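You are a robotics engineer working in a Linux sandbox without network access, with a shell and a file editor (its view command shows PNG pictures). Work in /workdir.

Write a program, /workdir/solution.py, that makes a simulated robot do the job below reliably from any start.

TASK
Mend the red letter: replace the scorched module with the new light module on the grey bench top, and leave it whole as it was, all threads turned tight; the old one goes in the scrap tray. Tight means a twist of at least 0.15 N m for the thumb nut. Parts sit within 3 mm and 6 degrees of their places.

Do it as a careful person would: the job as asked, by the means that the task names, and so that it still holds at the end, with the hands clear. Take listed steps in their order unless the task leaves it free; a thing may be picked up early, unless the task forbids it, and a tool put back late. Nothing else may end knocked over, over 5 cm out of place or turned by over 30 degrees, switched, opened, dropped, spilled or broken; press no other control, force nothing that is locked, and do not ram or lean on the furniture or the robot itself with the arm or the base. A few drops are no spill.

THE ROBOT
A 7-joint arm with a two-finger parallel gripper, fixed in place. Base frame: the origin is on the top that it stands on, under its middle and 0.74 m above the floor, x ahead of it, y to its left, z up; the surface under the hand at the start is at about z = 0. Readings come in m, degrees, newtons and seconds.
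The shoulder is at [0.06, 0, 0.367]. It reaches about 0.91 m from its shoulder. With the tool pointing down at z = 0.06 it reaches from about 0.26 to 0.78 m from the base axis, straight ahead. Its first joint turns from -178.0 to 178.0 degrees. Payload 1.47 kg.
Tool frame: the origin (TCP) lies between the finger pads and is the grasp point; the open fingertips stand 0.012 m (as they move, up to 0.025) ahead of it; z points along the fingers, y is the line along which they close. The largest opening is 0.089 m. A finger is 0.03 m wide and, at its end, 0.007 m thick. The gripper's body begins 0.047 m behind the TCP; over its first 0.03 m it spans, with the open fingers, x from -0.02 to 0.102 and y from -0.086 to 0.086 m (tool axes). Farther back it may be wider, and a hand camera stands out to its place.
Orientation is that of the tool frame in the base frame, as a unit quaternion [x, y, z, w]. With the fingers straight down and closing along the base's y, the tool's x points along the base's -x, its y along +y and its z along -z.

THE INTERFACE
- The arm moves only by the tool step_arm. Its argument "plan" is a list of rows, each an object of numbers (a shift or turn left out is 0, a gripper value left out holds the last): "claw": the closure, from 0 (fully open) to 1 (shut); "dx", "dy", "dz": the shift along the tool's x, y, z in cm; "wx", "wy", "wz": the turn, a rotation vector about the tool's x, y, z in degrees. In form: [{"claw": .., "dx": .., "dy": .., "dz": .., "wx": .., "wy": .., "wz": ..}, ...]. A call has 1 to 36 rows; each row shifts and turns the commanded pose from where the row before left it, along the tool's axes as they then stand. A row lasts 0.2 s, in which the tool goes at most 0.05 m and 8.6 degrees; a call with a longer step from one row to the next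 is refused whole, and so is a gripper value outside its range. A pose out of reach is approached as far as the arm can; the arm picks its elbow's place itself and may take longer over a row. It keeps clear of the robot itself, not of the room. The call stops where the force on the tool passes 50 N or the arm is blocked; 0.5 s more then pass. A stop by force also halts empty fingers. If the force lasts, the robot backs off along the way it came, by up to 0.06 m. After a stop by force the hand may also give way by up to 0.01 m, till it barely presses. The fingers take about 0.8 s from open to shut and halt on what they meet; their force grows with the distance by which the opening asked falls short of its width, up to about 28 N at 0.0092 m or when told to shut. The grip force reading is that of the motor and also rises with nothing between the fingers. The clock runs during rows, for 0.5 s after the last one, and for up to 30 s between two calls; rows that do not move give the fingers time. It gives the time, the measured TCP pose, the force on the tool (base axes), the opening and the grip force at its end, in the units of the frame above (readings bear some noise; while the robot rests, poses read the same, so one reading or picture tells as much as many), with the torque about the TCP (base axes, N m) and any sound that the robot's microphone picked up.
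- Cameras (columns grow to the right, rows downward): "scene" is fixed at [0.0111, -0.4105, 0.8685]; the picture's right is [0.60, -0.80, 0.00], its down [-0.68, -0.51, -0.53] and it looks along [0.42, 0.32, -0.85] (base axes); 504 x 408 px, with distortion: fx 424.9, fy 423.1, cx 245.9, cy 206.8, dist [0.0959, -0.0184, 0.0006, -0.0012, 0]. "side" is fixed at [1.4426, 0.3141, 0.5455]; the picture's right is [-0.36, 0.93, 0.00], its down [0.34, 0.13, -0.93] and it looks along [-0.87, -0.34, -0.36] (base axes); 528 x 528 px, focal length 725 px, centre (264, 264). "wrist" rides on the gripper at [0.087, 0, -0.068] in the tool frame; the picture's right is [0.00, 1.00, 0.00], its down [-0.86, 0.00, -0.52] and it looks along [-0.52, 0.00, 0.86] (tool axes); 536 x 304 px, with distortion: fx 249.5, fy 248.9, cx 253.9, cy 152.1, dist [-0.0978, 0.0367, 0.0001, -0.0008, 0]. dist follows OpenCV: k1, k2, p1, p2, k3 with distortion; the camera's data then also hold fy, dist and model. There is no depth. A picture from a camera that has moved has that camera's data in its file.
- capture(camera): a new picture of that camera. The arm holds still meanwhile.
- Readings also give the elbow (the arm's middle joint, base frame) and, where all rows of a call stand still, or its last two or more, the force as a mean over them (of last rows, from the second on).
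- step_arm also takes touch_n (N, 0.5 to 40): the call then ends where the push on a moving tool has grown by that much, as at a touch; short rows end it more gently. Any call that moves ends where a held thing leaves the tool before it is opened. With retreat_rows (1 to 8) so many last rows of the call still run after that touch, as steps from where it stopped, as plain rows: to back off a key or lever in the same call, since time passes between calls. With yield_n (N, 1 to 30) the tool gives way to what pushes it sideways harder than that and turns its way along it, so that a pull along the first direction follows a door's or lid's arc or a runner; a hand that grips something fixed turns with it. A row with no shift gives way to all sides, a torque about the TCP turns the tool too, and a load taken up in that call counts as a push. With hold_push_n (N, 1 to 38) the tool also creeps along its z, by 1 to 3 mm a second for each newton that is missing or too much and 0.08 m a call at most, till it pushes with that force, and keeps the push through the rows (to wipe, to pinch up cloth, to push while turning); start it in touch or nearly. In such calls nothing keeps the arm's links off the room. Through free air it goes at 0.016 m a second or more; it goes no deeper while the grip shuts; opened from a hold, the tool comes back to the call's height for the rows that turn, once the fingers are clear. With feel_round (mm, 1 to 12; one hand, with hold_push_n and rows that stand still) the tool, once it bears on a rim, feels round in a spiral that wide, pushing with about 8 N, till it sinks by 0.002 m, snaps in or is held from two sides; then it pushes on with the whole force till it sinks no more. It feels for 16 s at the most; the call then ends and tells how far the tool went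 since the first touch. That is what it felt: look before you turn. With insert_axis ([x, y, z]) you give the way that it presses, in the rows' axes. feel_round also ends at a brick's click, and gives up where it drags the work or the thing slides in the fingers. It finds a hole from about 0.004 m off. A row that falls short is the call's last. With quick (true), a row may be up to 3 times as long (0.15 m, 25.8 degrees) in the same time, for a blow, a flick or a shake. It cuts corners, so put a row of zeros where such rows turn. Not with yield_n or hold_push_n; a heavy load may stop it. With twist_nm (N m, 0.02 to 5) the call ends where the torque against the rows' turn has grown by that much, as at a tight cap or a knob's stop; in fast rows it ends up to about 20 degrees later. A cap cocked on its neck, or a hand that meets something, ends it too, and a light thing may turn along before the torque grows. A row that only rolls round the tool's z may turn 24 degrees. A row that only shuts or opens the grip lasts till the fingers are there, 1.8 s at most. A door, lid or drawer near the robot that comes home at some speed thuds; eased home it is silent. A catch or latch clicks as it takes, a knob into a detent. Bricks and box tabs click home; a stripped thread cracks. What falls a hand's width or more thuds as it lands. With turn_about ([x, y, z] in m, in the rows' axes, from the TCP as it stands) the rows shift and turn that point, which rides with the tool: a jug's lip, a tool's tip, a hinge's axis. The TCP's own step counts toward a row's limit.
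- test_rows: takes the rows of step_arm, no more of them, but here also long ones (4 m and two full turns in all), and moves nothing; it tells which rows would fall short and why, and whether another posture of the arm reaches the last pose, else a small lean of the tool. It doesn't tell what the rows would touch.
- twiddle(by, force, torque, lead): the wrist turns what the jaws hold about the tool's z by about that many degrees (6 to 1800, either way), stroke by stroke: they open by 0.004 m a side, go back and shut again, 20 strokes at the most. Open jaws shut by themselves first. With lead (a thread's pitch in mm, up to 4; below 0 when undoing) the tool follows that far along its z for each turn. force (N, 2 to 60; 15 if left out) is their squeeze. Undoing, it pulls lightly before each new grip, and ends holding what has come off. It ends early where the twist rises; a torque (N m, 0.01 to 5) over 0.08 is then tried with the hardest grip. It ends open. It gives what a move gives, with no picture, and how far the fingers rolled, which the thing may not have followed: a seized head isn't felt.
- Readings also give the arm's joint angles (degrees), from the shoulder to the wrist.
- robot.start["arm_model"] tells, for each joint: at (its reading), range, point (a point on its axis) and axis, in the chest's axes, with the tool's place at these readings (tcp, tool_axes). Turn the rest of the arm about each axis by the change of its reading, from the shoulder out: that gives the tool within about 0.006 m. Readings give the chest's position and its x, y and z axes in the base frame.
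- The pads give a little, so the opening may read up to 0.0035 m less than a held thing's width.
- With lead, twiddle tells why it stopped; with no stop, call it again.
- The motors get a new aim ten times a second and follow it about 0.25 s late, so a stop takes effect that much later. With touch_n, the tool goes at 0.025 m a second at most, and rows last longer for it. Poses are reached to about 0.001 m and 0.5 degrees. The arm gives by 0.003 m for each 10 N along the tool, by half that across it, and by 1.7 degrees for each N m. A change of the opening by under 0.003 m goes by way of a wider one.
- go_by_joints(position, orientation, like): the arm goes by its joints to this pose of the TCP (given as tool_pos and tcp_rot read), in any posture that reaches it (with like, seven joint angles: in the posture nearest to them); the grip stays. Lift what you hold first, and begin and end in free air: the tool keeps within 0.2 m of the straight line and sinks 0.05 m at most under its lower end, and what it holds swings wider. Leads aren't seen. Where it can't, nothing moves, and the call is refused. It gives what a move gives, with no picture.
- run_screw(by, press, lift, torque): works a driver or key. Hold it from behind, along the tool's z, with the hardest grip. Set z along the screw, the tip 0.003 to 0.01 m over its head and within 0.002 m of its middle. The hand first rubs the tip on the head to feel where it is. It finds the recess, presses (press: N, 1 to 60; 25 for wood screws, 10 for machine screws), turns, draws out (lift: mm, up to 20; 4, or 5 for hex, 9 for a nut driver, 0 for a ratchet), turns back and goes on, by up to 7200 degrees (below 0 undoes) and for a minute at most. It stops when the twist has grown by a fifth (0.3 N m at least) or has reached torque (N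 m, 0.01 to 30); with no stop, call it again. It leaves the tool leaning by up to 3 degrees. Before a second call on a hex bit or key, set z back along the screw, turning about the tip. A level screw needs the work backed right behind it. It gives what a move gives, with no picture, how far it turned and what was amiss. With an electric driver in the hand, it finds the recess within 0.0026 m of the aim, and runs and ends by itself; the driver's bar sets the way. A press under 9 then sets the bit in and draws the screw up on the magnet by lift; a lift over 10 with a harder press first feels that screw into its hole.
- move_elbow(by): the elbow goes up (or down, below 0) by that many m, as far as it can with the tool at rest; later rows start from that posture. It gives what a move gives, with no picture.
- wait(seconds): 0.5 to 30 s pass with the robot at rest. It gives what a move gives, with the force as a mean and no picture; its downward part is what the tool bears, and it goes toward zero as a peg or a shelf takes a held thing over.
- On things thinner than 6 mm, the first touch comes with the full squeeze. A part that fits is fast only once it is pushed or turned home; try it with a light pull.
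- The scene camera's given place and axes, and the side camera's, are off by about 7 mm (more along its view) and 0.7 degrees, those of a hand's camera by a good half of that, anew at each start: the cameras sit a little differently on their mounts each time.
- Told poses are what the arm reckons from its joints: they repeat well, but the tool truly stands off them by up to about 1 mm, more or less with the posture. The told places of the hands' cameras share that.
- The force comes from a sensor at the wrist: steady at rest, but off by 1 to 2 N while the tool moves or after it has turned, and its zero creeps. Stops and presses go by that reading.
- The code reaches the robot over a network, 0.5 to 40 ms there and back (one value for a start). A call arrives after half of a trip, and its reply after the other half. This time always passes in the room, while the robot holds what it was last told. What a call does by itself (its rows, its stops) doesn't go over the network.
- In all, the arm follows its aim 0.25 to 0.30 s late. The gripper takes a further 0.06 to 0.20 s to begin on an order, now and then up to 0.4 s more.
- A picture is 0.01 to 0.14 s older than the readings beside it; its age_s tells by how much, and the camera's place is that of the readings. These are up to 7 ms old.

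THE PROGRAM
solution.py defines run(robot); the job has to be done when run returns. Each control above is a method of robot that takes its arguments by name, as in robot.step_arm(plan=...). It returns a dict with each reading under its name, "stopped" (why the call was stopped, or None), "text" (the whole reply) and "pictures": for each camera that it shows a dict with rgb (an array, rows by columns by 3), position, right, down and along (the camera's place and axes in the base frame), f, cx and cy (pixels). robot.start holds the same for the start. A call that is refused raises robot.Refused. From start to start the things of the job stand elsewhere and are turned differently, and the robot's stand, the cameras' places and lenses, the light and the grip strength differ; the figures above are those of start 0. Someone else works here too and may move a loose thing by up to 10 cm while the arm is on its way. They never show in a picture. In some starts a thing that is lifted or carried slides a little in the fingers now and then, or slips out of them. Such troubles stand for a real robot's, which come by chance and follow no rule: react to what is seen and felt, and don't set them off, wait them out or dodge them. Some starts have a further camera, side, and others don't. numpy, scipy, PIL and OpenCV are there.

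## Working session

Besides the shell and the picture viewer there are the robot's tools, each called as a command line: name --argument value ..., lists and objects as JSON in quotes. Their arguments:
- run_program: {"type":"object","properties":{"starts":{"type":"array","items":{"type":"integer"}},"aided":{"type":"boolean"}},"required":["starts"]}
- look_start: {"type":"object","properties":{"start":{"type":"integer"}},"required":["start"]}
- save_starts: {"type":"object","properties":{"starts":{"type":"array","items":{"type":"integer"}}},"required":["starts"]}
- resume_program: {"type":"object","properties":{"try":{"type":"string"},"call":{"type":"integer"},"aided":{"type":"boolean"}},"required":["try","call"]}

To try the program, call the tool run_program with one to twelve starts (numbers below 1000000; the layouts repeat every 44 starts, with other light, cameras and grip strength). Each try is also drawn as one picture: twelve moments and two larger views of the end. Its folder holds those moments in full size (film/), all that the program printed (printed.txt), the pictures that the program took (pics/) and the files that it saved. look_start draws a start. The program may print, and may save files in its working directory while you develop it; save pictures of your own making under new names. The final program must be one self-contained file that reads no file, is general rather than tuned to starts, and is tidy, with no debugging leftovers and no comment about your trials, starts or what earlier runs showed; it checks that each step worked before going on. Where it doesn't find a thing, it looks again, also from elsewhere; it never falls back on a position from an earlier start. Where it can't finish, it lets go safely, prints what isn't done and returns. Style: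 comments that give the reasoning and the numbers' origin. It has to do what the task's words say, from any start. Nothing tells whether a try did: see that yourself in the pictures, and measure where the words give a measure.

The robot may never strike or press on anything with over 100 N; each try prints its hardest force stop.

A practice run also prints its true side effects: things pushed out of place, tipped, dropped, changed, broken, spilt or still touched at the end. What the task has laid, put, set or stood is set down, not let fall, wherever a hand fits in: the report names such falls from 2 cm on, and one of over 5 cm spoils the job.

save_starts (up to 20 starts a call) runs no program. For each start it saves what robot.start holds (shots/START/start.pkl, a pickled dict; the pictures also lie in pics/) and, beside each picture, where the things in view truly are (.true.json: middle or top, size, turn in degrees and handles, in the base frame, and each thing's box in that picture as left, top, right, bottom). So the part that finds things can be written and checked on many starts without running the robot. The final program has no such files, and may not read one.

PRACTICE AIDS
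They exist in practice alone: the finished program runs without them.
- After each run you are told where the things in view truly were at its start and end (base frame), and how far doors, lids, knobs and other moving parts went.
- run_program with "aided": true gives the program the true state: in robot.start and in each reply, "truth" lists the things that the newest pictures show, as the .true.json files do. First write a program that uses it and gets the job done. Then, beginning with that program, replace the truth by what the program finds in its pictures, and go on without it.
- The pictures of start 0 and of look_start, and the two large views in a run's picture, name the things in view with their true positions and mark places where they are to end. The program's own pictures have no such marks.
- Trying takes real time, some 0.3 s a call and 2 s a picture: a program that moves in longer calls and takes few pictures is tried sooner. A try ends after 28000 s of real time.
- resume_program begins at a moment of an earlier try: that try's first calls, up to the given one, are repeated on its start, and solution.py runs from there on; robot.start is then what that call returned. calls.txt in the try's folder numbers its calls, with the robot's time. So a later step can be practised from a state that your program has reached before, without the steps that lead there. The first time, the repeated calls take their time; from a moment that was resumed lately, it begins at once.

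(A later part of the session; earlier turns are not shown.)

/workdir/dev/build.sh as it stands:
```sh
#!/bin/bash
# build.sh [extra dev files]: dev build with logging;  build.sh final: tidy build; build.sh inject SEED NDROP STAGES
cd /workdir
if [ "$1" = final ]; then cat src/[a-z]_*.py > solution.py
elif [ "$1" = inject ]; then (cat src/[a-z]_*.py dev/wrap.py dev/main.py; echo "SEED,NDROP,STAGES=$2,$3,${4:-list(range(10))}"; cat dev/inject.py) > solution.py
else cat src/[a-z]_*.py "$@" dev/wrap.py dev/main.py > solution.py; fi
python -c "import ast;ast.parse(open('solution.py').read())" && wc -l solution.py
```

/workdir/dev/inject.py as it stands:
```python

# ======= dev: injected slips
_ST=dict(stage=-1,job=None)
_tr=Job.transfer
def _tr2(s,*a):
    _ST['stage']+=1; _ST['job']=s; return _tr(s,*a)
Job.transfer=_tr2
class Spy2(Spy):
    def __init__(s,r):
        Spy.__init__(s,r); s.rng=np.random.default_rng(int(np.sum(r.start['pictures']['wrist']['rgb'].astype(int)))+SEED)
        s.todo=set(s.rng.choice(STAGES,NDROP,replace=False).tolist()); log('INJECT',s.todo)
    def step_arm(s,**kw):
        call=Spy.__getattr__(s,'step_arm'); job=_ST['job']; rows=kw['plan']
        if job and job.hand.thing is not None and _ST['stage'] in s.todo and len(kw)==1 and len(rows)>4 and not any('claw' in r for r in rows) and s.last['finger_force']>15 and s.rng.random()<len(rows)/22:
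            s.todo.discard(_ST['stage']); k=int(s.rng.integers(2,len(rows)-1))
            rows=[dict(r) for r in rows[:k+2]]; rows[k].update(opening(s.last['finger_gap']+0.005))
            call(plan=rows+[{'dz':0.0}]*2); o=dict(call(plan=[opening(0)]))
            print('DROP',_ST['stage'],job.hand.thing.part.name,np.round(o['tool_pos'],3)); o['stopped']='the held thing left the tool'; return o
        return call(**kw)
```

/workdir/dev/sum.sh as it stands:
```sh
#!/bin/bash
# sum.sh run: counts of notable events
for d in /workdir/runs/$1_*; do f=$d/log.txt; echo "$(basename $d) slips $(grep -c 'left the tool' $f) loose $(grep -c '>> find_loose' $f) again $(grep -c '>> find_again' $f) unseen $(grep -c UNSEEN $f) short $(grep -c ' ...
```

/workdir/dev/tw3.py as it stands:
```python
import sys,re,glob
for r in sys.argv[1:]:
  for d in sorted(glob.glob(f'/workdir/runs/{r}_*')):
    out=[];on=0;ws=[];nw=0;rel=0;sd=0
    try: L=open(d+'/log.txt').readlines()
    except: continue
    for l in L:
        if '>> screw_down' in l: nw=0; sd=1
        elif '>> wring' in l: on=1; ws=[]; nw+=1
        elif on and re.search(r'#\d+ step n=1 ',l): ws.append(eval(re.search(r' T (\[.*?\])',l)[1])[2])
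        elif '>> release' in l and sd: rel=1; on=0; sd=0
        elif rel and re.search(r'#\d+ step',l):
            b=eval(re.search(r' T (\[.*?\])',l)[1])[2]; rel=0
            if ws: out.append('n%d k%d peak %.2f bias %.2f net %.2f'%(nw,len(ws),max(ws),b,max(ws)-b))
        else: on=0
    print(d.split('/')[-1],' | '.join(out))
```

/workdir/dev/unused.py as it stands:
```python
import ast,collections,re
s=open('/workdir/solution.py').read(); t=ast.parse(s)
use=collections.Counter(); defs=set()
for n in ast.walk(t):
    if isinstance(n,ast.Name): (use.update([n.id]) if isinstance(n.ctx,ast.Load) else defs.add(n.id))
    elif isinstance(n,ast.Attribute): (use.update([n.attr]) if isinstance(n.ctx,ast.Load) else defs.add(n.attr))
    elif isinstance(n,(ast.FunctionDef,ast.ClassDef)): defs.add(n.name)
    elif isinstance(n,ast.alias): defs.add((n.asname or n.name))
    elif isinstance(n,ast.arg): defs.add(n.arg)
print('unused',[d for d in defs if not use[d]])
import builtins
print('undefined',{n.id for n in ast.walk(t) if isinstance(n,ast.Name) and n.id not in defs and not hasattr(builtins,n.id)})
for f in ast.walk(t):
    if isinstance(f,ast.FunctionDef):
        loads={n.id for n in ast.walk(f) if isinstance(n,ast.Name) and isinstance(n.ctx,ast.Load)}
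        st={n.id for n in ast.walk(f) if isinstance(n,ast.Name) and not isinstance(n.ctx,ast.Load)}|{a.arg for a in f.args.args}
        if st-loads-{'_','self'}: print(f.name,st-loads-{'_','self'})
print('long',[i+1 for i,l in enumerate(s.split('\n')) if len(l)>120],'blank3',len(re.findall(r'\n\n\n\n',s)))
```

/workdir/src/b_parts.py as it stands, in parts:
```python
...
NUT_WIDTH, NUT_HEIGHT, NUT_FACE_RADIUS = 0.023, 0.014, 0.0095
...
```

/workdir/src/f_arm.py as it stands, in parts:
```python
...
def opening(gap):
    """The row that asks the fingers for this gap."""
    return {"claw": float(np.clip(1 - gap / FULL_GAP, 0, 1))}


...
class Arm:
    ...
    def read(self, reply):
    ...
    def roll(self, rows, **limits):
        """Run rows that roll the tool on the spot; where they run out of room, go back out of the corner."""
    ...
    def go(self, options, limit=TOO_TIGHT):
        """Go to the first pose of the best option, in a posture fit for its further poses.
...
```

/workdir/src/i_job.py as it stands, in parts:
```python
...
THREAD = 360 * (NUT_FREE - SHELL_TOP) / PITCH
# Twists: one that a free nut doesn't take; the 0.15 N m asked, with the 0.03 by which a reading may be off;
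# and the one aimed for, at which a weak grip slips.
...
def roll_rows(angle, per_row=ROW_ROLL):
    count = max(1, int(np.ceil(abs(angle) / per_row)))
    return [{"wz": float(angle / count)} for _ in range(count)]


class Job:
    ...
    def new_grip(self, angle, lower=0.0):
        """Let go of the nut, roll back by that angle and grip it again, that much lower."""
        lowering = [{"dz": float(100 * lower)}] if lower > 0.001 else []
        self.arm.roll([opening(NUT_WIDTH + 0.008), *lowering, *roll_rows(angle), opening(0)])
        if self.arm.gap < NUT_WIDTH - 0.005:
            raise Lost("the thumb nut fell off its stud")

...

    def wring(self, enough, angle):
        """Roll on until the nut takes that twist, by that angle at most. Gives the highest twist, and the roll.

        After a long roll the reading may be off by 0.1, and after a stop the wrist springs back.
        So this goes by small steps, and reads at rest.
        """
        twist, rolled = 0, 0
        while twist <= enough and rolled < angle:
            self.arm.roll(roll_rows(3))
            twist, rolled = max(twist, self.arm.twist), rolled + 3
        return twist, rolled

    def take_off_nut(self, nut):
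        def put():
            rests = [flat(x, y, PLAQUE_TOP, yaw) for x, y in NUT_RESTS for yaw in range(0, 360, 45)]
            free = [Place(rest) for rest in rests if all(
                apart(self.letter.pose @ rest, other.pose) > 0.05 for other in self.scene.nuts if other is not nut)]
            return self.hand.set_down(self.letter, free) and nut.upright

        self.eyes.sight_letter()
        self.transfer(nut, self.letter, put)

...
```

```bash
cd /workdir && cat src/h_hand.py | sed -n '/^class Hand/,$p'
```

```text
class Hand:
    """Picks things up and sets them down. The seat of a held thing is its pose in the tool's frame."""

    def __init__(self, arm, eyes, scene):
        self.arm, self.eyes, self.scene = arm, eyes, scene
        self.thing = None
        # The lines along which the fingers have shut in vain since they last held something.
        self.misses = []

    @property
    def empty(self):
        """Nothing is narrower than a module is high, and the pads yield by up to 3.5 mm."""
        return self.thing is None or self.arm.gap < MODULE_HEIGHT - 0.004

    def clearance(self, tool, thing, gap):
        """How far the hand is there from all but that thing."""
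        probes = hand_probes(gap)
        return (self.scene.distance(apply(tool, probes[:, :3]), thing) - probes[:, 3]).min()

    def with_room(self, thing, grips):
        """Those grips whose fingers meet nothing else while they shut. Tight ones and failed ones cost more."""
        for grip in grips:
            # The tips may just graze what the thing lies on, but nothing beside it.
            tool = raised(thing.pose @ grip.pose, 0.002)
            failures = sum(abs(tool[:3, 1] @ miss) > 0.95 for miss in self.misses)
            for leeway, more in ((LEEWAY, 0), (LEAST_LEEWAY, 6)):
                clear = min(self.clearance(tool, thing, grip.width + part * leeway) for part in (0, 0.5, 1))
                if clear > 0.0008:
                    yield grip._replace(cost=grip.cost + more + crowding(clear, 0.002) + failures, leeway=leeway)
                    break

    def grasp(self, thing, grips, limit=TOO_TIGHT):
        """Shut the fingers on the thing with the best of the grips. Gives that grip, or None if it missed."""
        grips = list(self.with_room(thing, grips))
        if not grips:
            raise OutOfReach(f"the fingers have no room beside the {thing.part.name}")
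        self.arm.open_to(min(grip.width for grip in grips) + LEEWAY)
        ends = [thing.pose @ grip.pose for grip in grips]
        grip = grips[self.arm.go([(visit(end, end @ shift(z=-HOVER), grip.sweep), grip.cost)
                                  for end, grip in zip(ends, grips)], limit)]
        self.arm.open_to(grip.width + grip.leeway)
        # It may have been moved while the arm was on its way.
        if not thing.upright or self.eyes.still_there(self.arm.look(), thing):
            end = thing.pose @ grip.pose
            self.arm.move_exactly(end @ shift(z=0.005 - HOVER))
            if not self.arm.feel(end, 4, 0.004) or norm(change(self.arm.pose, end)[0]) < 0.0025:
                # A module gripped askew may turn between the fingers until it lies flat on them.
                if self.shut_on(MODULE_HEIGHT if thing.part.small else grip.width, grip.width):
                    self.misses = []
                    return grip
                self.arm.open_to(grip.width + grip.leeway)
            self.misses.append(end[:3, 1])
            self.arm.move(end @ shift(z=-HOVER))
        self.eyes.find_again(thing)
        return None

    def shut_on(self, least, most):
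        """Shut the fingers; tells whether they hold something of such a width, given that the pads yield.

        The tips go forward as they shut, so they aren't shut fully over a thing that they have missed.
        """
        for gap in (least - 0.007, 0):
            self.arm.run_rows([opening(gap)])
            if not least - 0.004 < self.arm.gap < most + 0.004:
                return False
        return True

    def take_over(self, thing):
        self.thing = thing
        thing.hand_to(self.arm)
        if not thing.part.small:
            middles = lifted(np.vstack([np.array(CRADLES)[:, :2], STUDS]), thing.part.height / 2)
            self.arm.load = np.column_stack([apply(thing.seat, middles), [SHELL_WIDTH / 2] * len(middles)])

    def pick(self, thing, grips, limit=TOO_TIGHT):
        """Grasp the thing and lift it; tells whether that worked."""
        grip = self.grasp(thing, grips, limit)
        if grip is None:
            return False
        # A small thing leaves the way the fingers came; a large one goes straight up, as it may hang on a stud.
        way_back = -HOVER * (thing.pose @ grip.pose)[:3, 2] if thing.part.small else (0, 0, HOVER)
        # See how it lies in the shut fingers, while it still rests at its known height.
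        if thing.upright and not thing.part.small:
            self.eyes.confirm(self.arm.look(), thing)
        elif thing.upright:
            # The fingers have turned it their own way. A wider search would catch their edges.
            squared = flat(*thing.pose[:3, 3], yaw_of(self.arm.pose @ inv(grip.pose)))
            pose, share = fit([self.arm.look()], thing.part.shape, squared, UNTURNED, 4)
            thing.pose = pose if share > AGREES else squared
        self.take_over(thing)
        # Slowly, since shell and plate ride up their studs.
        self.arm.move(changed(self.arm.pose, way_back), step=0.005)
        if not (thing.upright or thing.part.small):
            # Carried aslant, its low end would sweep over the other things.
            high = at_least(self.arm.pose, TRAVEL_HEIGHT + SAG)
            self.arm.move(high, changed(high, 0, -lean_of(high)), step=0.01)
        return True

    def check_hold(self):
        """See that the thing is still held, and how it lies now. Gives the picture."""
        thing = self.thing
        if self.empty:
            raise Lost(f"the {thing.part.name} slipped out of the fingers")
        view, tool = self.arm.look(), self.arm.pose
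        slack = DOWN_FINGERS if thing.part.small else IN_FINGERS

        def slid(x, z, tip):
            guess = tool @ shift(x, 0, z + 0.02) @ turn(y=tip) @ shift(z=-0.02) @ thing.seat
            return fit([view], thing.part.shape, guess, slack, 8 if tip else 4, axes=tool[:3, :3])

        pose, share = best(slid(0, z, 0) for z in (0, 0.003, 0.006, 0.009))
        for z in np.arange(0, SAG, 0.005):
            if share < 0.85 and not thing.part.small:
                pose, share = best([(pose, share), *(slid(x, z, tip) for x in (-0.005, 0, 0.005)
                                                     for tip in (-12, -6, -2, 2, 6, 12))])
        # A small part's slide is measured no better than 1.2 mm.
        if share > AGREES and (not thing.part.small or change(thing.pose, pose)[0] @ tool[:3, 2] > 0.0012):
            thing.pose = pose
        return view

    def tool_for(self, pose):
        """The tool's pose that brings the held thing to this one."""
        return pose @ inv(self.thing.seat)

    def height_over(self, pose):
        """How high the gripped spot of the held thing still is over where it belongs."""
        return self.arm.pose[2, 3] - self.tool_for(pose)[2, 3]

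    def bring(self, base, places, above):
        """Carry the held thing that far above the best of the places on the base.

        Gives that place, or None if the base has been moved meanwhile.
        """
        ends = [self.tool_for(Thing(None, base, place.seat).pose) for place in places]
        place = places[self.arm.go([(visit(end, raised(end, above), place.sweep), place.cost)
                                    for end, place in zip(ends, places)])]
        view = self.check_hold()
        return place if base is None or self.eyes.still_there(view, base) else None

    def set_down(self, base, places):
        """Set the held thing down by touch, on another place if something is in the way; tells whether it was."""
        while places:
            place = self.bring(base, places, HOVER)
            if place is None:
                break
            pose = Thing(None, base, place.seat).pose
            # Where the fingertips reach under the thing, they land first.
            sooner = max(0, -self.clearance(self.tool_for(pose), self.thing, self.arm.gap))
            end = raised(self.tool_for(pose), sooner)
            self.arm.move(raised(end, 0.03))
            if not self.arm.feel(raised(end, 0.005), 3, 0.004):
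                self.arm.feel(raised(self.arm.pose, -0.012), 2, 0.001)
            if self.height_over(pose) < sooner + 0.008:
                self.release(base, pose)
                return True
            self.arm.move(raised(end, HOVER))
            places = [other for other in places if apart(other.seat, place.seat) > self.thing.part.radius]
        return False

    def insert(self, seat, mouth, home):
        """Lower the held thing into a seat on the letter whose mouth is that high over it; tells whether it is in.

        The play is no wider than the arm's steps. So where the thing lands on a rim it is rubbed
        round, and failing that lifted and tried a little to the side. Under the height home it is in.
        """
        def height():
            return self.height_over(letter.pose @ seat)

        def over_mouth():
            return raised(self.tool_for(letter.pose @ seat), clear)

        letter, clear = self.scene.letter, mouth + 0.003
        self.arm.move(at_least(over_mouth(), self.arm.pose[2, 3]))
        if self.arm.feel(over_mouth(), 4, 0.004) and height() > clear + 0.004:
            return False
        for offset in [(0, 0), (0, 0), *circle(0, 0, 0.002, 5)]:
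            self.arm.move_exactly(shift(*offset) @ over_mouth())
            stalled = np.inf
            while height() < stalled - 0.001:
                self.arm.feel(raised(self.arm.pose, -height() - 0.002), 2, 0.001 if mouth < 0.01 else 0.002)
                stalled = height()
                # A doubtful height is rubbed too, since a slide in the fingers may have been misjudged.
                if stalled < home / 2:
                    return True
                self.arm.rub()
            # It may be in all the same, if it has slid down the fingers.
            self.check_hold()
            if height() < home:
                return True
            self.arm.move(raised(self.arm.pose, clear - height()), step=0.005)
            self.eyes.confirm(self.check_hold(), letter)
        return False

    def open_up(self):
        """The held thing is on its own from here."""
        if self.thing is not None:
            self.thing.hand_to(None)
        self.thing, self.arm.load = None, np.zeros((0, 4))
        self.arm.open_to(self.arm.gap + LEEWAY)

    def release(self, base, pose):
        """Let go of the thing at that pose on the base, back off, and see that it lies there."""
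        thing = self.thing
        self.open_up()
        thing.base, thing.pose = base, pose
        self.arm.move(self.arm.pose @ shift(z=-HOVER), step=0.015)
        view = self.arm.look()
        if base is not None and not self.eyes.confirm(view, base) and base is self.scene.letter:
            self.eyes.sight_letter()
        if not (thing.upright and self.eyes.confirm(view, thing)):
            self.eyes.find_loose(thing)
            thing.hand_to(base)

    def let_go(self):
        """Lower whatever is still held until it rests on something, leave it there, and draw back."""
        if not self.empty:
            with suppress(Lost, OutOfReach):
                self.arm.feel(at_height(self.arm.pose, 0.02), 3, 0.004)
        self.open_up()
        self.arm.move(drawn_back(self.arm.pose, TRAVEL_HEIGHT + 0.02), step=0.015)
```

```bash
cd /workdir && grep -n "^STUDS\|^LEEWAY\|LEEWAY =\|LEAST_LEEWAY =\|NUT_WIDTH" src/*.py | head; cp -r src /tmp/src_before_tare; python - <<'E'
p='/workdir/src/i_job.py'
s=open(p).read()
old=s[s.index('    def wring(self'):s.index('    def take_off_nut')]
new='''    def wring(self, enough, angle):
        """Roll on until the nut takes that twist, by that angle at most, and let go. Gives the twist, and the roll.

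        The reading's zero moves with the roll, by 0.1 or more, and after a stop the wrist springs back.
        So this goes by small steps, reads at rest, and takes off what is still read with the fingers open.
        """
        twist, rolled = 0, 0
        while twist <= enough and rolled < angle:
            self.arm.roll(roll_rows(3))
            twist, rolled = max(twist, self.arm.twist), rolled + 3
        self.arm.roll([opening(NUT_CLEAR)])
        return twist - self.arm.twist, rolled

'''
s=s.replace(old,new)
s=s.replace('self.arm.roll([opening(NUT_WIDTH + 0.008), *lowering','self.arm.roll([opening(NUT_CLEAR), *lowering')
s=s.replace('''# Twists: one that''','''# The gap at which the fingers roll round a nut without touching it.
NUT_CLEAR = NUT_WIDTH + 0.008
# Twists: one that''')
open(p,'w').write(s)
E
diff -r /tmp/src_before_tare src; dev/build.sh
```

```text
src/b_parts.py:13:STUDS = ((-0.048, 0.0824), (0.054, -0.074))
src/b_parts.py:23:NUT_WIDTH, NUT_HEIGHT, NUT_FACE_RADIUS = 0.023, 0.014, 0.0095
src/b_parts.py:174:NUT = Shape(1).ring(0, 0, NUT_HEIGHT, NUT_FACE_RADIUS, 32).solid(oblong(NUT_WIDTH, NUT_WIDTH), 0, NUT_HEIGHT)
src/d_search.py:102:THUMB_NUT = Part("thumb nut", NUT, circle(0, 0, NUT_WIDTH / 2), NUT_HEIGHT, 1,
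src/d_search.py:167:    radius, half = NUT_WIDTH / 2 - 0.0008 + grown, NUT_HEIGHT / 2 - 0.0008 + grown
src/h_hand.py:4:LEEWAY, LEAST_LEEWAY = 0.014, 0.006
src/h_hand.py:41:GRIPS = {THUMB_NUT: [upright_grip(0, 0, NUT_TIPS, yaw, NUT_WIDTH) for yaw in range(0, 360, 30)],
src/i_job.py:142:        self.arm.roll([opening(NUT_WIDTH + 0.008), *lowering, *roll_rows(angle), opening(0)])
src/i_job.py:143:        if self.arm.gap < NUT_WIDTH - 0.005:
src/i_job.py:152:        grip = self.hand.grasp(nut, [upright_grip(0, 0, NUT_TIPS, roll, NUT_WIDTH, cost, -sweep)
diff -r /tmp/src_before_tare/i_job.py src/i_job.py
7a8,9
> # The gap at which the fingers roll round a nut without touching it.
> NUT_CLEAR = NUT_WIDTH + 0.008
142c144
<         self.arm.roll([opening(NUT_WIDTH + 0.008), *lowering, *roll_rows(angle), opening(0)])
---
>         self.arm.roll([opening(NUT_CLEAR), *lowering, *roll_rows(angle), opening(0)])
206c208
<         """Roll on until the nut takes that twist, by that angle at most. Gives the highest twist, and the roll.
---
>         """Roll on until the nut takes that twist, by that angle at most, and let go. Gives the twist, and the roll.
208,209c210,211
<         After a long roll the reading may be off by 0.1, and after a stop the wrist springs back.
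<         So this goes by small steps, and reads at rest.
---
>         The reading's zero moves with the roll, by 0.1 or more, and after a stop the wrist springs back.
>         So this goes by small steps, reads at rest, and takes off what is still read with the fingers open.
215c217,218
<         return twist, rolled
---
>         self.arm.roll([opening(NUT_CLEAR)])
>         return twist - self.arm.twist, rolled
2282 solution.py
```

run_program --starts '[405,484,486,491,495,503,506,512,515,522,527,533]'

```text
start 405: the program ran to its end; ended at 991 s after 683 calls; force stops 0; side effects: none; picture: runs/035_start405/film.png
truly, at the start (base frame, m): light module middle [0.293, 0.139, 0.008], turned -155.0 degrees; letter shell middle [0.315, 0.356, 0.03], turned -90.0 degrees; thumb nut middle [0.397, 0.404, 0.057], turned -90.0 degrees; thumb nut middle [0.241, 0.302, 0.057], turned -90.0 degrees; scrap tray top [0.292, 0.606, 0.004], turned -112.0 degrees; letter plaque middle [0.315, 0.358, 0.03], turned -90.0 degrees; scrap tray middle [0.292, 0.606, 0.013], turned -112.0 degrees; leaflet middle [0.574, 0.29, 0.133], turned -92.0 degrees
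truly, at the end (base frame, m): light module middle [0.297, 0.403, 0.021], turned 179.0 degrees; letter shell middle [0.316, 0.355, 0.03], turned -91.0 degrees; thumb nut middle [0.398, 0.401, 0.057], turned 169.0 degrees; thumb nut middle [0.24, 0.302, 0.057], turned 164.0 degrees; scorched module middle [0.293, 0.606, 0.012], turned -52.0 degrees; scrap tray top [0.292, 0.606, 0.004], turned -112.0 degrees; letter plaque middle [0.315, 0.356, 0.03], turned -91.0 degrees; leaflet middle [0.574, 0.29, 0.133], turned -92.0 degrees; scrap tray middle [0.292, 0.606, 0.013], turned -112.0 degrees
The letter is mended.

start 484: the program ran to its end; ended at 905 s after 486 calls; force stops 0; side effects: none; picture: runs/035_start484/film.png
truly, at the start (base frame, m): light module middle [0.039, -0.155, 0.008], turned 50.0 degrees; letter shell middle [0.306, -0.165, 0.03], turned -180.0 degrees; thumb nut middle [0.354, -0.247, 0.057], turned 180.0 degrees; thumb nut middle [0.252, -0.091, 0.057], turned 180.0 degrees; scrap tray top [0.66, -0.089, 0.004], turned -144.0 degrees
truly, at the end (base frame, m): light module middle [0.352, -0.146, 0.021], turned -90.0 degrees; light module middle [0.349, -0.09, 0.021], turned 180.0 degrees; light module middle [0.294, -0.09, 0.021], turned 180.0 degrees; reflector plate middle [0.305, -0.164, 0.026], turned 179.0 degrees; letter shell middle [0.305, -0.164, 0.03], turned 180.0 degrees; thumb nut middle [0.352, -0.246, 0.057], turned 165.0 degrees; thumb nut middle [0.251, -0.09, 0.057], turned 44.0 degrees; scorched module middle [0.66, -0.088, 0.012], turned -84.0 degrees; scrap tray top [0.66, -0.089, 0.004], turned -144.0 degrees; letter plaque middle [0.306, -0.164, 0.03], turned 180.0 degrees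; leaflet middle [0.363, -0.426, 0.133], turned 180.0 degrees; scrap tray middle [0.66, -0.089, 0.013], turned -144.0 degrees
The letter is mended.

start 486: the program ran to its end; ended at 947 s after 532 calls; force stops 0; side effects: none; picture: runs/035_start486/film.png
truly, at the start (base frame, m): light module middle [0.302, 0.087, 0.008], turned -16.0 degrees; letter shell middle [0.256, -0.165, 0.03], turned 180.0 degrees; thumb nut middle [0.304, -0.247, 0.057], turned 180.0 degrees; thumb nut middle [0.202, -0.091, 0.057], turned 180.0 degrees; scrap tray top [0.474, -0.17, 0.004], turned 162.0 degrees; leaflet middle [0.231, -0.423, 0.133], turned -180.0 degrees; letter plaque middle [0.257, -0.165, 0.03], turned 180.0 degrees
truly, at the end (base frame, m): light module middle [0.304, -0.146, 0.021], turned -90.0 degrees; letter shell middle [0.255, -0.166, 0.03], turned 180.0 degrees; thumb nut middle [0.303, -0.247, 0.057], turned -13.0 degrees; thumb nut middle [0.202, -0.09, 0.057], turned -103.0 degrees; scorched module middle [0.475, -0.17, 0.012], turned -169.0 degrees; scrap tray top [0.475, -0.17, 0.004], turned 162.0 degrees; letter plaque middle [0.257, -0.165, 0.03], turned 180.0 degrees; leaflet middle [0.231, -0.423, 0.133], turned -180.0 degrees; scrap tray middle [0.475, -0.17, 0.013], turned 162.0 degrees
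The letter is mended.

start 491: the program ran to its end; ended at 803 s after 452 calls; force stops 0; side effects: none; picture: runs/035_start491/film.png
truly, at the start (base frame, m): light module middle [0.21, 0.091, 0.008], turned -32.0 degrees; letter shell middle [0.315, 0.356, 0.03], turned -90.0 degrees; thumb nut middle [0.397, 0.404, 0.057], turned -90.0 degrees; thumb nut middle [0.241, 0.302, 0.057], turned -90.0 degrees; scrap tray top [0.137, 0.648, 0.004], turned -60.0 degrees; leaflet middle [0.585, 0.283, 0.133], turned -92.0 degrees; letter plaque middle [0.315, 0.358, 0.03], turned -90.0 degrees
truly, at the end (base frame, m): light module middle [0.295, 0.402, 0.021], turned 0.0 degrees; letter shell middle [0.312, 0.355, 0.03], turned -90.0 degrees; thumb nut middle [0.395, 0.403, 0.057], turned 168.0 degrees; thumb nut middle [0.239, 0.3, 0.057], turned 171.0 degrees; scorched module middle [0.137, 0.648, 0.012], turned -30.0 degrees; scrap tray top [0.137, 0.648, 0.004], turned -60.0 degrees; letter plaque middle [0.313, 0.356, 0.03], turned -90.0 degrees; leaflet middle [0.585, 0.283, 0.133], turned -92.0 degrees; scrap tray middle [0.137, 0.648, 0.013], turned -60.0 degrees
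The letter is mended.

start 495: the program ran to its end; ended at 789 s after 444 calls; force stops 0; side effects: none; picture: runs/035_start495/film.png
truly, at the start (base frame, m): light module middle [0.058, -0.167, 0.008], turned -7.0 degrees; letter shell middle [0.306, -0.165, 0.03], turned -180.0 degrees; thumb nut middle [0.354, -0.247, 0.057], turned 180.0 degrees; thumb nut middle [0.252, -0.091, 0.057], turned 180.0 degrees; scrap tray top [0.619, -0.055, 0.004], turned -177.0 degrees; scrap tray middle [0.619, -0.055, 0.013], turned -177.0 degrees; letter plaque middle [0.308, -0.165, 0.03], turned -180.0 degrees
truly, at the end (base frame, m): light module middle [0.354, -0.148, 0.021], turned -90.0 degrees; letter shell middle [0.306, -0.166, 0.03], turned -180.0 degrees; thumb nut middle [0.354, -0.248, 0.057], turned 134.0 degrees; thumb nut middle [0.252, -0.092, 0.057], turned -133.0 degrees; scorched module middle [0.618, -0.054, 0.012], turned -86.0 degrees; scrap tray top [0.619, -0.055, 0.004], turned -177.0 degrees; letter plaque middle [0.307, -0.166, 0.03], turned -180.0 degrees; leaflet middle [0.274, -0.425, 0.133], turned 174.0 degrees; scrap tray middle [0.619, -0.055, 0.013], turned -177.0 degrees
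The letter is mended.

start 503: the program ran to its end; ended at 772 s after 434 calls; force stops 0; side effects: none; picture: runs/035_start503/film.png
truly, at the start (base frame, m): light module middle [-0.012, -0.158, 0.008], turned 169.0 degrees; letter shell middle [0.206, -0.315, 0.03], turned -180.0 degrees; thumb nut middle [0.254, -0.397, 0.057], turned 180.0 degrees; thumb nut middle [0.152, -0.241, 0.057], turned 180.0 degrees; scrap tray top [0.435, -0.325, 0.004], turned 156.0 degrees; scrap tray middle [0.435, -0.325, 0.013], turned 156.0 degrees; letter plaque middle [0.208, -0.315, 0.03], turned -180.0 degrees
truly, at the end (base frame, m): light module middle [0.254, -0.299, 0.021], turned 90.0 degrees; letter shell middle [0.205, -0.318, 0.03], turned -180.0 degrees; thumb nut middle [0.254, -0.399, 0.057], turned 74.0 degrees; thumb nut middle [0.151, -0.244, 0.057], turned -65.0 degrees; scorched module middle [0.436, -0.324, 0.012], turned -113.0 degrees; scrap tray top [0.435, -0.325, 0.004], turned 156.0 degrees; letter plaque middle [0.207, -0.318, 0.03], turned -180.0 degrees; scrap tray middle [0.435, -0.325, 0.013], turned 156.0 degrees; leaflet middle [0.195, -0.596, 0.133], turned 179.0 degrees
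The letter is mended.

start 506: the program ran to its end; ended at 946 s after 531 calls; force stops 0; side effects: none; picture: runs/035_start506/film.png
truly, at the start (base frame, m): light module middle [0.089, -0.243, 0.008], turned -25.0 degrees; letter shell middle [0.256, -0.165, 0.03], turned 180.0 degrees; thumb nut middle [0.304, -0.247, 0.057], turned 180.0 degrees; thumb nut middle [0.202, -0.091, 0.057], turned 180.0 degrees; scrap tray top [0.508, -0.138, 0.004], turned -173.0 degrees; scrap tray middle [0.508, -0.138, 0.013], turned -173.0 degrees; letter plaque middle [0.257, -0.165, 0.03], turned 180.0 degrees; leaflet middle [0.235, -0.425, 0.133], turned -179.0 degrees
truly, at the end (base frame, m): light module middle [0.302, -0.145, 0.021], turned 90.0 degrees; letter shell middle [0.254, -0.164, 0.03], turned 180.0 degrees; thumb nut middle [0.303, -0.245, 0.057], turned -13.0 degrees; thumb nut middle [0.2, -0.089, 0.057], turned -107.0 degrees; scorched module middle [0.508, -0.138, 0.012], turned -143.0 degrees; scrap tray top [0.508, -0.138, 0.004], turned -173.0 degrees; letter plaque middle [0.256, -0.163, 0.03], turned -180.0 degrees; leaflet middle [0.235, -0.425, 0.133], turned -179.0 degrees; scrap tray middle [0.508, -0.138, 0.013], turned -173.0 degrees
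The letter is mended.

start 512: the program ran to its end; ended at 1050 s after 590 calls; force stops 0; side effects: none; picture: runs/035_start512/film.png
truly, at the start (base frame, m): light module middle [0.014, -0.212, 0.008], turned -85.0 degrees; letter shell middle [0.256, -0.115, 0.03], turned 180.0 degrees; thumb nut middle [0.304, -0.197, 0.057], turned 180.0 degrees; thumb nut middle [0.202, -0.041, 0.057], turned 180.0 degrees; scrap tray top [0.629, -0.023, 0.004], turned 171.0 degrees; scrap tray middle [0.629, -0.023, 0.013], turned 171.0 degrees; letter plaque middle [0.257, -0.115, 0.03], turned 180.0 degrees; leaflet middle [0.226, -0.361, 0.133], turned 178.0 degrees
truly, at the end (base frame, m): light module middle [0.302, -0.096, 0.021], turned -90.0 degrees; letter shell middle [0.255, -0.114, 0.03], turned 180.0 degrees; thumb nut middle [0.302, -0.196, 0.057], turned 87.0 degrees; thumb nut middle [0.201, -0.04, 0.057], turned 7.0 degrees; scorched module middle [0.63, -0.021, 0.012], turned 81.0 degrees; scrap tray top [0.629, -0.023, 0.004], turned 171.0 degrees; letter plaque middle [0.256, -0.114, 0.03], turned 180.0 degrees; leaflet middle [0.226, -0.361, 0.133], turned 178.0 degrees; scrap tray middle [0.629, -0.023, 0.013], turned 171.0 degrees
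The letter is mended.

start 515: the program ran to its end; ended at 958 s after 539 calls; force stops 0; side effects: none; picture: runs/035_start515/film.png
truly, at the start (base frame, m): light module middle [0.002, -0.204, 0.008], turned -10.0 degrees; letter shell middle [0.256, -0.165, 0.03], turned 180.0 degrees; thumb nut middle [0.304, -0.247, 0.057], turned 180.0 degrees; thumb nut middle [0.202, -0.091, 0.057], turned 180.0 degrees; scrap tray top [0.547, 0.006, 0.004], turned -151.0 degrees; leaflet middle [0.256, -0.412, 0.133], turned 178.0 degrees; letter plaque middle [0.257, -0.165, 0.03], turned 180.0 degrees
truly, at the end (base frame, m): light module middle [0.303, -0.146, 0.021], turned -90.0 degrees; letter shell middle [0.254, -0.164, 0.03], turned 180.0 degrees; thumb nut middle [0.303, -0.246, 0.057], turned 15.0 degrees; thumb nut middle [0.201, -0.09, 0.057], turned -97.0 degrees; scorched module middle [0.546, 0.007, 0.012], turned 149.0 degrees; scrap tray top [0.547, 0.006, 0.004], turned -151.0 degrees; letter plaque middle [0.256, -0.164, 0.03], turned 180.0 degrees; leaflet middle [0.256, -0.412, 0.133], turned 178.0 degrees; scrap tray middle [0.547, 0.006, 0.013], turned -151.0 degrees
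The letter is mended.

start 522: the program ran to its end; ended at 954 s after 552 calls; force stops 0; side effects: none; picture: runs/035_start522/film.png
truly, at the start (base frame, m): light module middle [0.045, -0.177, 0.008], turned -49.0 degrees; letter shell middle [0.256, -0.215, 0.03], turned 180.0 degrees; thumb nut middle [0.304, -0.297, 0.057], turned 180.0 degrees; thumb nut middle [0.202, -0.141, 0.057], turned 180.0 degrees; scrap tray top [0.524, -0.151, 0.004], turned -177.0 degrees; scrap tray middle [0.524, -0.151, 0.013], turned -177.0 degrees; letter plaque middle [0.257, -0.215, 0.03], turned 180.0 degrees
truly, at the end (base frame, m): letter shell middle [0.255, -0.215, 0.03], turned 180.0 degrees; thumb nut middle [0.303, -0.297, 0.057], turned 14.0 degrees; thumb nut middle [0.201, -0.141, 0.057], turned 162.0 degrees; scorched module middle [0.523, -0.15, 0.012], turned -87.0 degrees; scrap tray top [0.524, -0.151, 0.004], turned -177.0 degrees; letter plaque middle [0.257, -0.215, 0.03], turned 180.0 degrees; leaflet middle [0.202, -0.465, 0.133], turned -179.0 degrees; scrap tray middle [0.524, -0.151, 0.013], turned -177.0 degrees
The letter is mended.

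start 527: the program ran to its end; ended at 933 s after 534 calls; force stops 0; side effects: none; picture: runs/035_start527/film.png
truly, at the start (base frame, m): light module middle [0.042, -0.153, 0.008], turned -179.0 degrees; letter shell middle [0.206, -0.265, 0.03], turned 180.0 degrees; thumb nut middle [0.254, -0.347, 0.057], turned 180.0 degrees; thumb nut middle [0.152, -0.191, 0.057], turned 180.0 degrees; scrap tray top [0.495, -0.298, 0.004], turned 144.0 degrees; scrap tray middle [0.495, -0.298, 0.013], turned 144.0 degrees; letter plaque middle [0.207, -0.265, 0.03], turned 180.0 degrees
truly, at the end (base frame, m): light module middle [0.252, -0.247, 0.021], turned 90.0 degrees; letter shell middle [0.205, -0.265, 0.03], turned 180.0 degrees; thumb nut middle [0.252, -0.347, 0.057], turned 42.0 degrees; thumb nut middle [0.151, -0.19, 0.057], turned 11.0 degrees; scorched module middle [0.497, -0.297, 0.012], turned -125.0 degrees; scrap tray top [0.495, -0.298, 0.004], turned 144.0 degrees; letter plaque middle [0.206, -0.265, 0.03], turned 180.0 degrees; leaflet middle [0.251, -0.512, 0.133], turned 177.0 degrees; scrap tray middle [0.495, -0.298, 0.013], turned 144.0 degrees
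The letter is mended.

start 533: the program ran to its end; ended at 921 s after 511 calls; force stops 0; side effects: none; picture: runs/035_start533/film.png
truly, at the start (base frame, m): light module middle [-0.008, -0.287, 0.008], turned 179.0 degrees; letter shell middle [0.206, -0.265, 0.03], turned 180.0 degrees; thumb nut middle [0.254, -0.347, 0.057], turned 180.0 degrees; thumb nut middle [0.152, -0.191, 0.057], turned 180.0 degrees; scrap tray top [0.491, -0.133, 0.004], turned 147.0 degrees; scrap tray middle [0.491, -0.133, 0.013], turned 147.0 degrees; letter plaque middle [0.207, -0.265, 0.03], turned 180.0 degrees; leaflet middle [0.172, -0.527, 0.133], turned 178.0 degrees
truly, at the end (base frame, m): light module middle [0.25, -0.246, 0.021], turned -90.0 degrees; letter shell middle [0.203, -0.264, 0.03], turned -180.0 degrees; thumb nut middle [0.251, -0.345, 0.057], turned 25.0 degrees; thumb nut middle [0.148, -0.19, 0.057], turned 29.0 degrees; scorched module middle [0.492, -0.133, 0.012], turned -123.0 degrees; scrap tray top [0.491, -0.133, 0.004], turned 147.0 degrees; letter plaque middle [0.204, -0.264, 0.03], turned -180.0 degrees; leaflet middle [0.172, -0.527, 0.133], turned 178.0 degrees; scrap tray middle [0.491, -0.133, 0.013], turned 147.0 degrees
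The letter is mended.
```

```bash
cd /workdir; python dev/tw3.py 035; dev/sum.sh 035 | cut -c1-200; grep -n "fit_new_module" -A60 runs/035_start522/log.txt | grep "confirm\|>>" | cut -c1-160 | head -20;  grep -n ">> release" -A6 runs/035_start522/log.txt | grep "light module" | cut -c1-170
```

```text
035_start405 n13 k11 peak 0.29 bias 0.04 net 0.25 | n4 k12 peak 0.33 bias 0.05 net 0.28
035_start484 n1 k12 peak 0.29 bias 0.00 net 0.29 | n1 k12 peak 0.27 bias 0.01 net 0.26
035_start486 n1 k11 peak 0.31 bias 0.00 net 0.31 | n1 k11 peak 0.28 bias 0.01 net 0.27
035_start491 n1 k11 peak 0.29 bias 0.00 net 0.29 | n1 k10 peak 0.25 bias 0.00 net 0.25
035_start495 n1 k13 peak 0.29 bias 0.00 net 0.29 | n1 k11 peak 0.26 bias 0.00 net 0.26
035_start503 n1 k13 peak 0.32 bias 0.00 net 0.32 | n1 k9 peak 0.31 bias 0.01 net 0.30
035_start506 n1 k11 peak 0.25 bias -0.01 net 0.26 | n1 k3 peak 0.26 bias 0.01 net 0.25
035_start512 n1 k8 peak 0.26 bias 0.01 net 0.25 | n1 k5 peak 0.29 bias 0.00 net 0.29
035_start515 n1 k12 peak 0.27 bias 0.02 net 0.25 | n1 k9 peak 0.28 bias -0.01 net 0.29
035_start522 n1 k12 peak 0.28 bias 0.00 net 0.28 | n1 k13 peak 0.29 bias -0.01 net 0.30
035_start527 n1 k4 peak 0.25 bias 0.00 net 0.25 | n1 k8 peak 0.27 bias -0.01 net 0.28
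035_start533 n1 k9 peak 0.31 bias 0.00 net 0.31 | n1 k2 peak 0.25 bias 0.00 net 0.25
035_start405 slips 0 loose 0 again 0 unseen 0 short 0 refused 0 fetch 10 insert 5 rub 0 heard  maxF 11
035_start484 slips 0 loose 1 again 0 unseen 1 short 0 refused 0 fetch 10 insert 5 rub 1 heard  maxF 16
035_start486 slips 0 loose 0 again 0 unseen 0 short 0 refused 1 fetch 10 insert 5 rub 4 heard  maxF 8
035_start491 slips 0 loose 0 again 1 unseen 1 short 0 refused 0 fetch 11 insert 5 rub 0 heard  maxF 6
035_start495 slips 0 loose 0 again 0 unseen 0 short 0 refused 0 fetch 10 insert 5 rub 1 heard  maxF 7
035_start503 slips 0 loose 0 again 0 unseen 0 short 0 refused 0 fetch 10 insert 5 rub 0 heard  maxF 4
035_start506 slips 0 loose 1 again 1 unseen 1 short 0 refused 0 fetch 10 insert 5 rub 2 heard  maxF 5
035_start512 slips 1 loose 1 again 0 unseen 0 short 0 refused 1 fetch 11 insert 5 rub 1 heard  maxF 5
035_start515 slips 0 loose 0 again 0 unseen 0 short 0 refused 0 fetch 10 insert 5 rub 0 heard  maxF 6
035_start522 slips 0 loose 0 again 0 unseen 0 short 0 refused 1 fetch 10 insert 5 rub 2 heard  maxF 5
035_start527 slips 0 loose 0 again 0 unseen 0 short 0 refused 0 fetch 10 insert 5 rub 1 heard  maxF 14
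035_start533 slips 0 loose 0 again 0 unseen 0 short 0 refused 0 fetch 10 insert 5 rub 3 heard  maxF 7
452:851 >> fit_new_module
453-851 >> find_on_bench light moduleNone
454-851 >> bench_views
465-861 >> transfer light module(44.2 -177.5 -0.0 y131.1 t0.0) letter(255.6 -214.8 -0.0 y-179.9 t0.0)
466-861 >> fetch light module(44.2 -177.5 -0.0 y131.1 t0.0)
467-861 >> pick light module(44.2 -177.5 -0.0 y131.1 t0.0)
468-861 >> grasp light module(44.2 -177.5 -0.0 y131.1 t0.0)
475-869 >> pick light module(44.2 -177.5 -0.0 y131.1 t0.0)
476-869 >> grasp light module(44.2 -177.5 -0.0 y131.1 t0.0)
482-882    confirm light module (44.2 -177.5 -0.0 y131.1 t0.0) -> (44.1 -177.8 -0.0 y130.9 t0.0) share 0.95 
486-886 >> shut_on
492-891 >> put_aside light module(36.9 -196.2 34.4 y131.1 t0.0)
493-891 >> set_down
494-891 >> bring
504-904 >> release
508-907    confirm light module (495.6 -294.8 0.1 y71.1 t0.2) -> (496.1 -294.4 0.1 y71.0 t0.2) share 0.95 
509-907 >> pick light module(496.1 -294.4 0.1 y71.0 t0.2)
510-907 >> grasp light module(496.1 -294.4 0.1 y71.0 t0.2)
508-907    confirm light module (495.6 -294.8 0.1 y71.1 t0.2) -> (496.1 -294.4 0.1 y71.0 t0.2) share 0.95 
509-907 >> pick light module(496.1 -294.4 0.1 y71.0 t0.2)
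510-907 >> grasp light module(496.1 -294.4 0.1 y71.0 t0.2)
548-948    confirm light module (303.0 -197.6 13.0 y89.9 t0.0) -> (303.2 -197.9 13.0 y89.9 t0.0) share 0.93 
```

View /workdir/runs/035_start522/film.png

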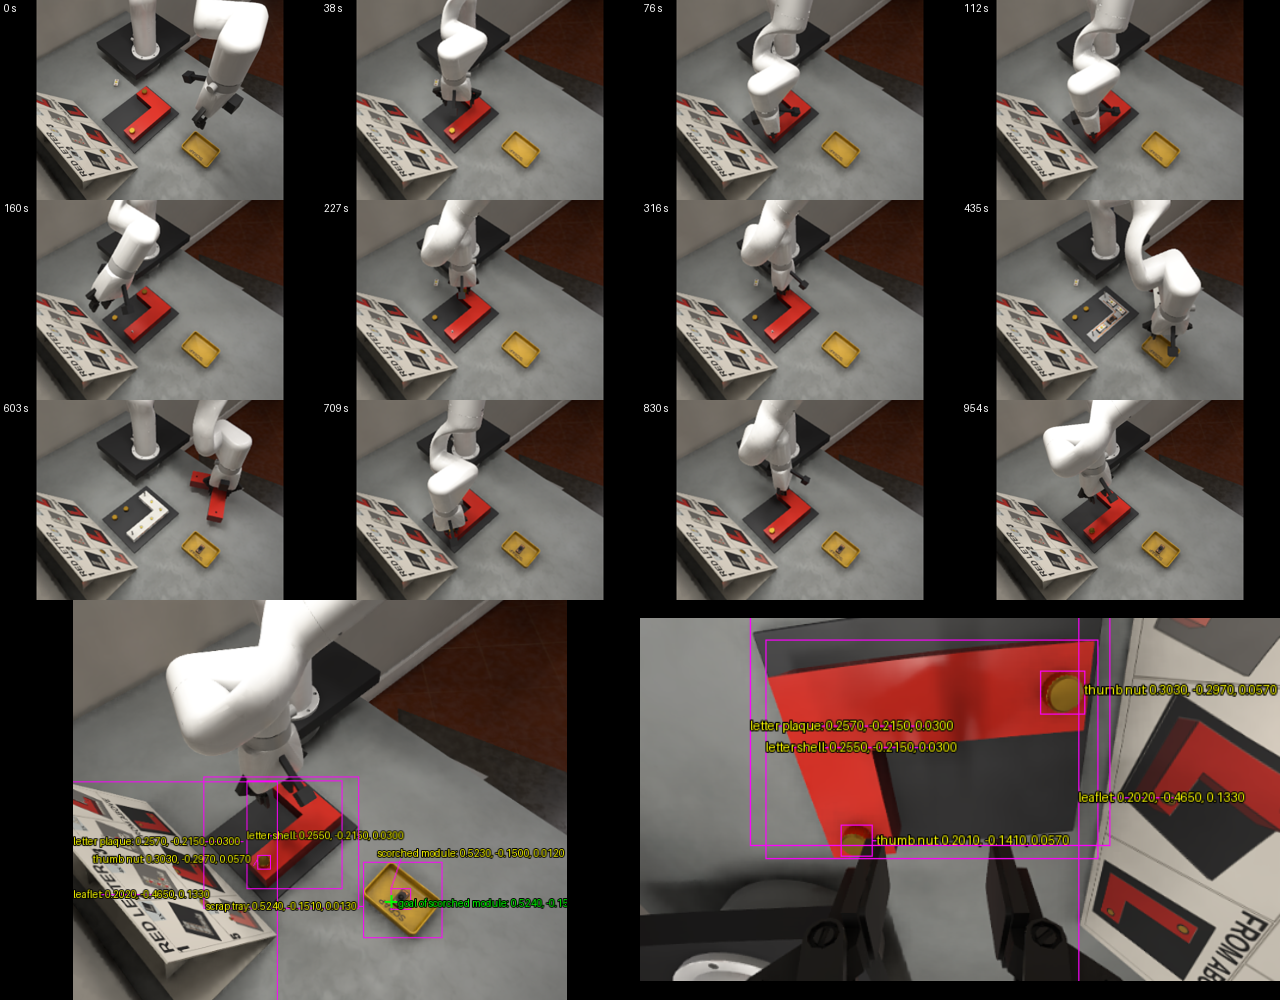

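```bash
cd /workdir && dev/build.sh final && python dev/unused.py; grep -n "open(\|pickle\|truth\|log\.txt\|TODO\|debug" solution.py | head; grep -n -i "start [0-9]\|trial\|earlier run\|runs showed" solution.py | head; sed -n 1,40p solution.py; cp solution.py /workdir/dev/solution_final_candidate.py
```

```text
2197 solution.py
unused ['__init__', '_', 'run']
undefined {'trouble', 'further'}
long [] blank3 0
"""Mend the red letter.

The leaflet gives the stack, from the bottom: plaque with two studs, four light
modules in cradles, reflector plate, red shell, two thumb nuts. The program
takes it down to the modules, swaps the scorched one and builds it up again.

Lengths are in m, angles in degrees. A pose is a 4 x 4 matrix in the base frame.
"""
from collections import namedtuple
from contextlib import suppress
from functools import partial

import cv2
import numpy as np
from scipy import ndimage, optimize
from scipy.spatial.transform import Rotation


class Trouble(Exception):
    """A step that can't be finished."""


class Lost(Trouble):
    """The thing that was held has left the fingers."""


class OutOfReach(Trouble):
    """The arm can't make the move that was asked."""


# ---------------------------------------------------------------- poses

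def shift(x=0.0, y=0.0, z=0.0):
    pose = np.eye(4)
    pose[:3, 3] = x, y, z
    return pose


def turn(x=0.0, y=0.0, z=0.0):
    """The turn by a rotation vector."""
```

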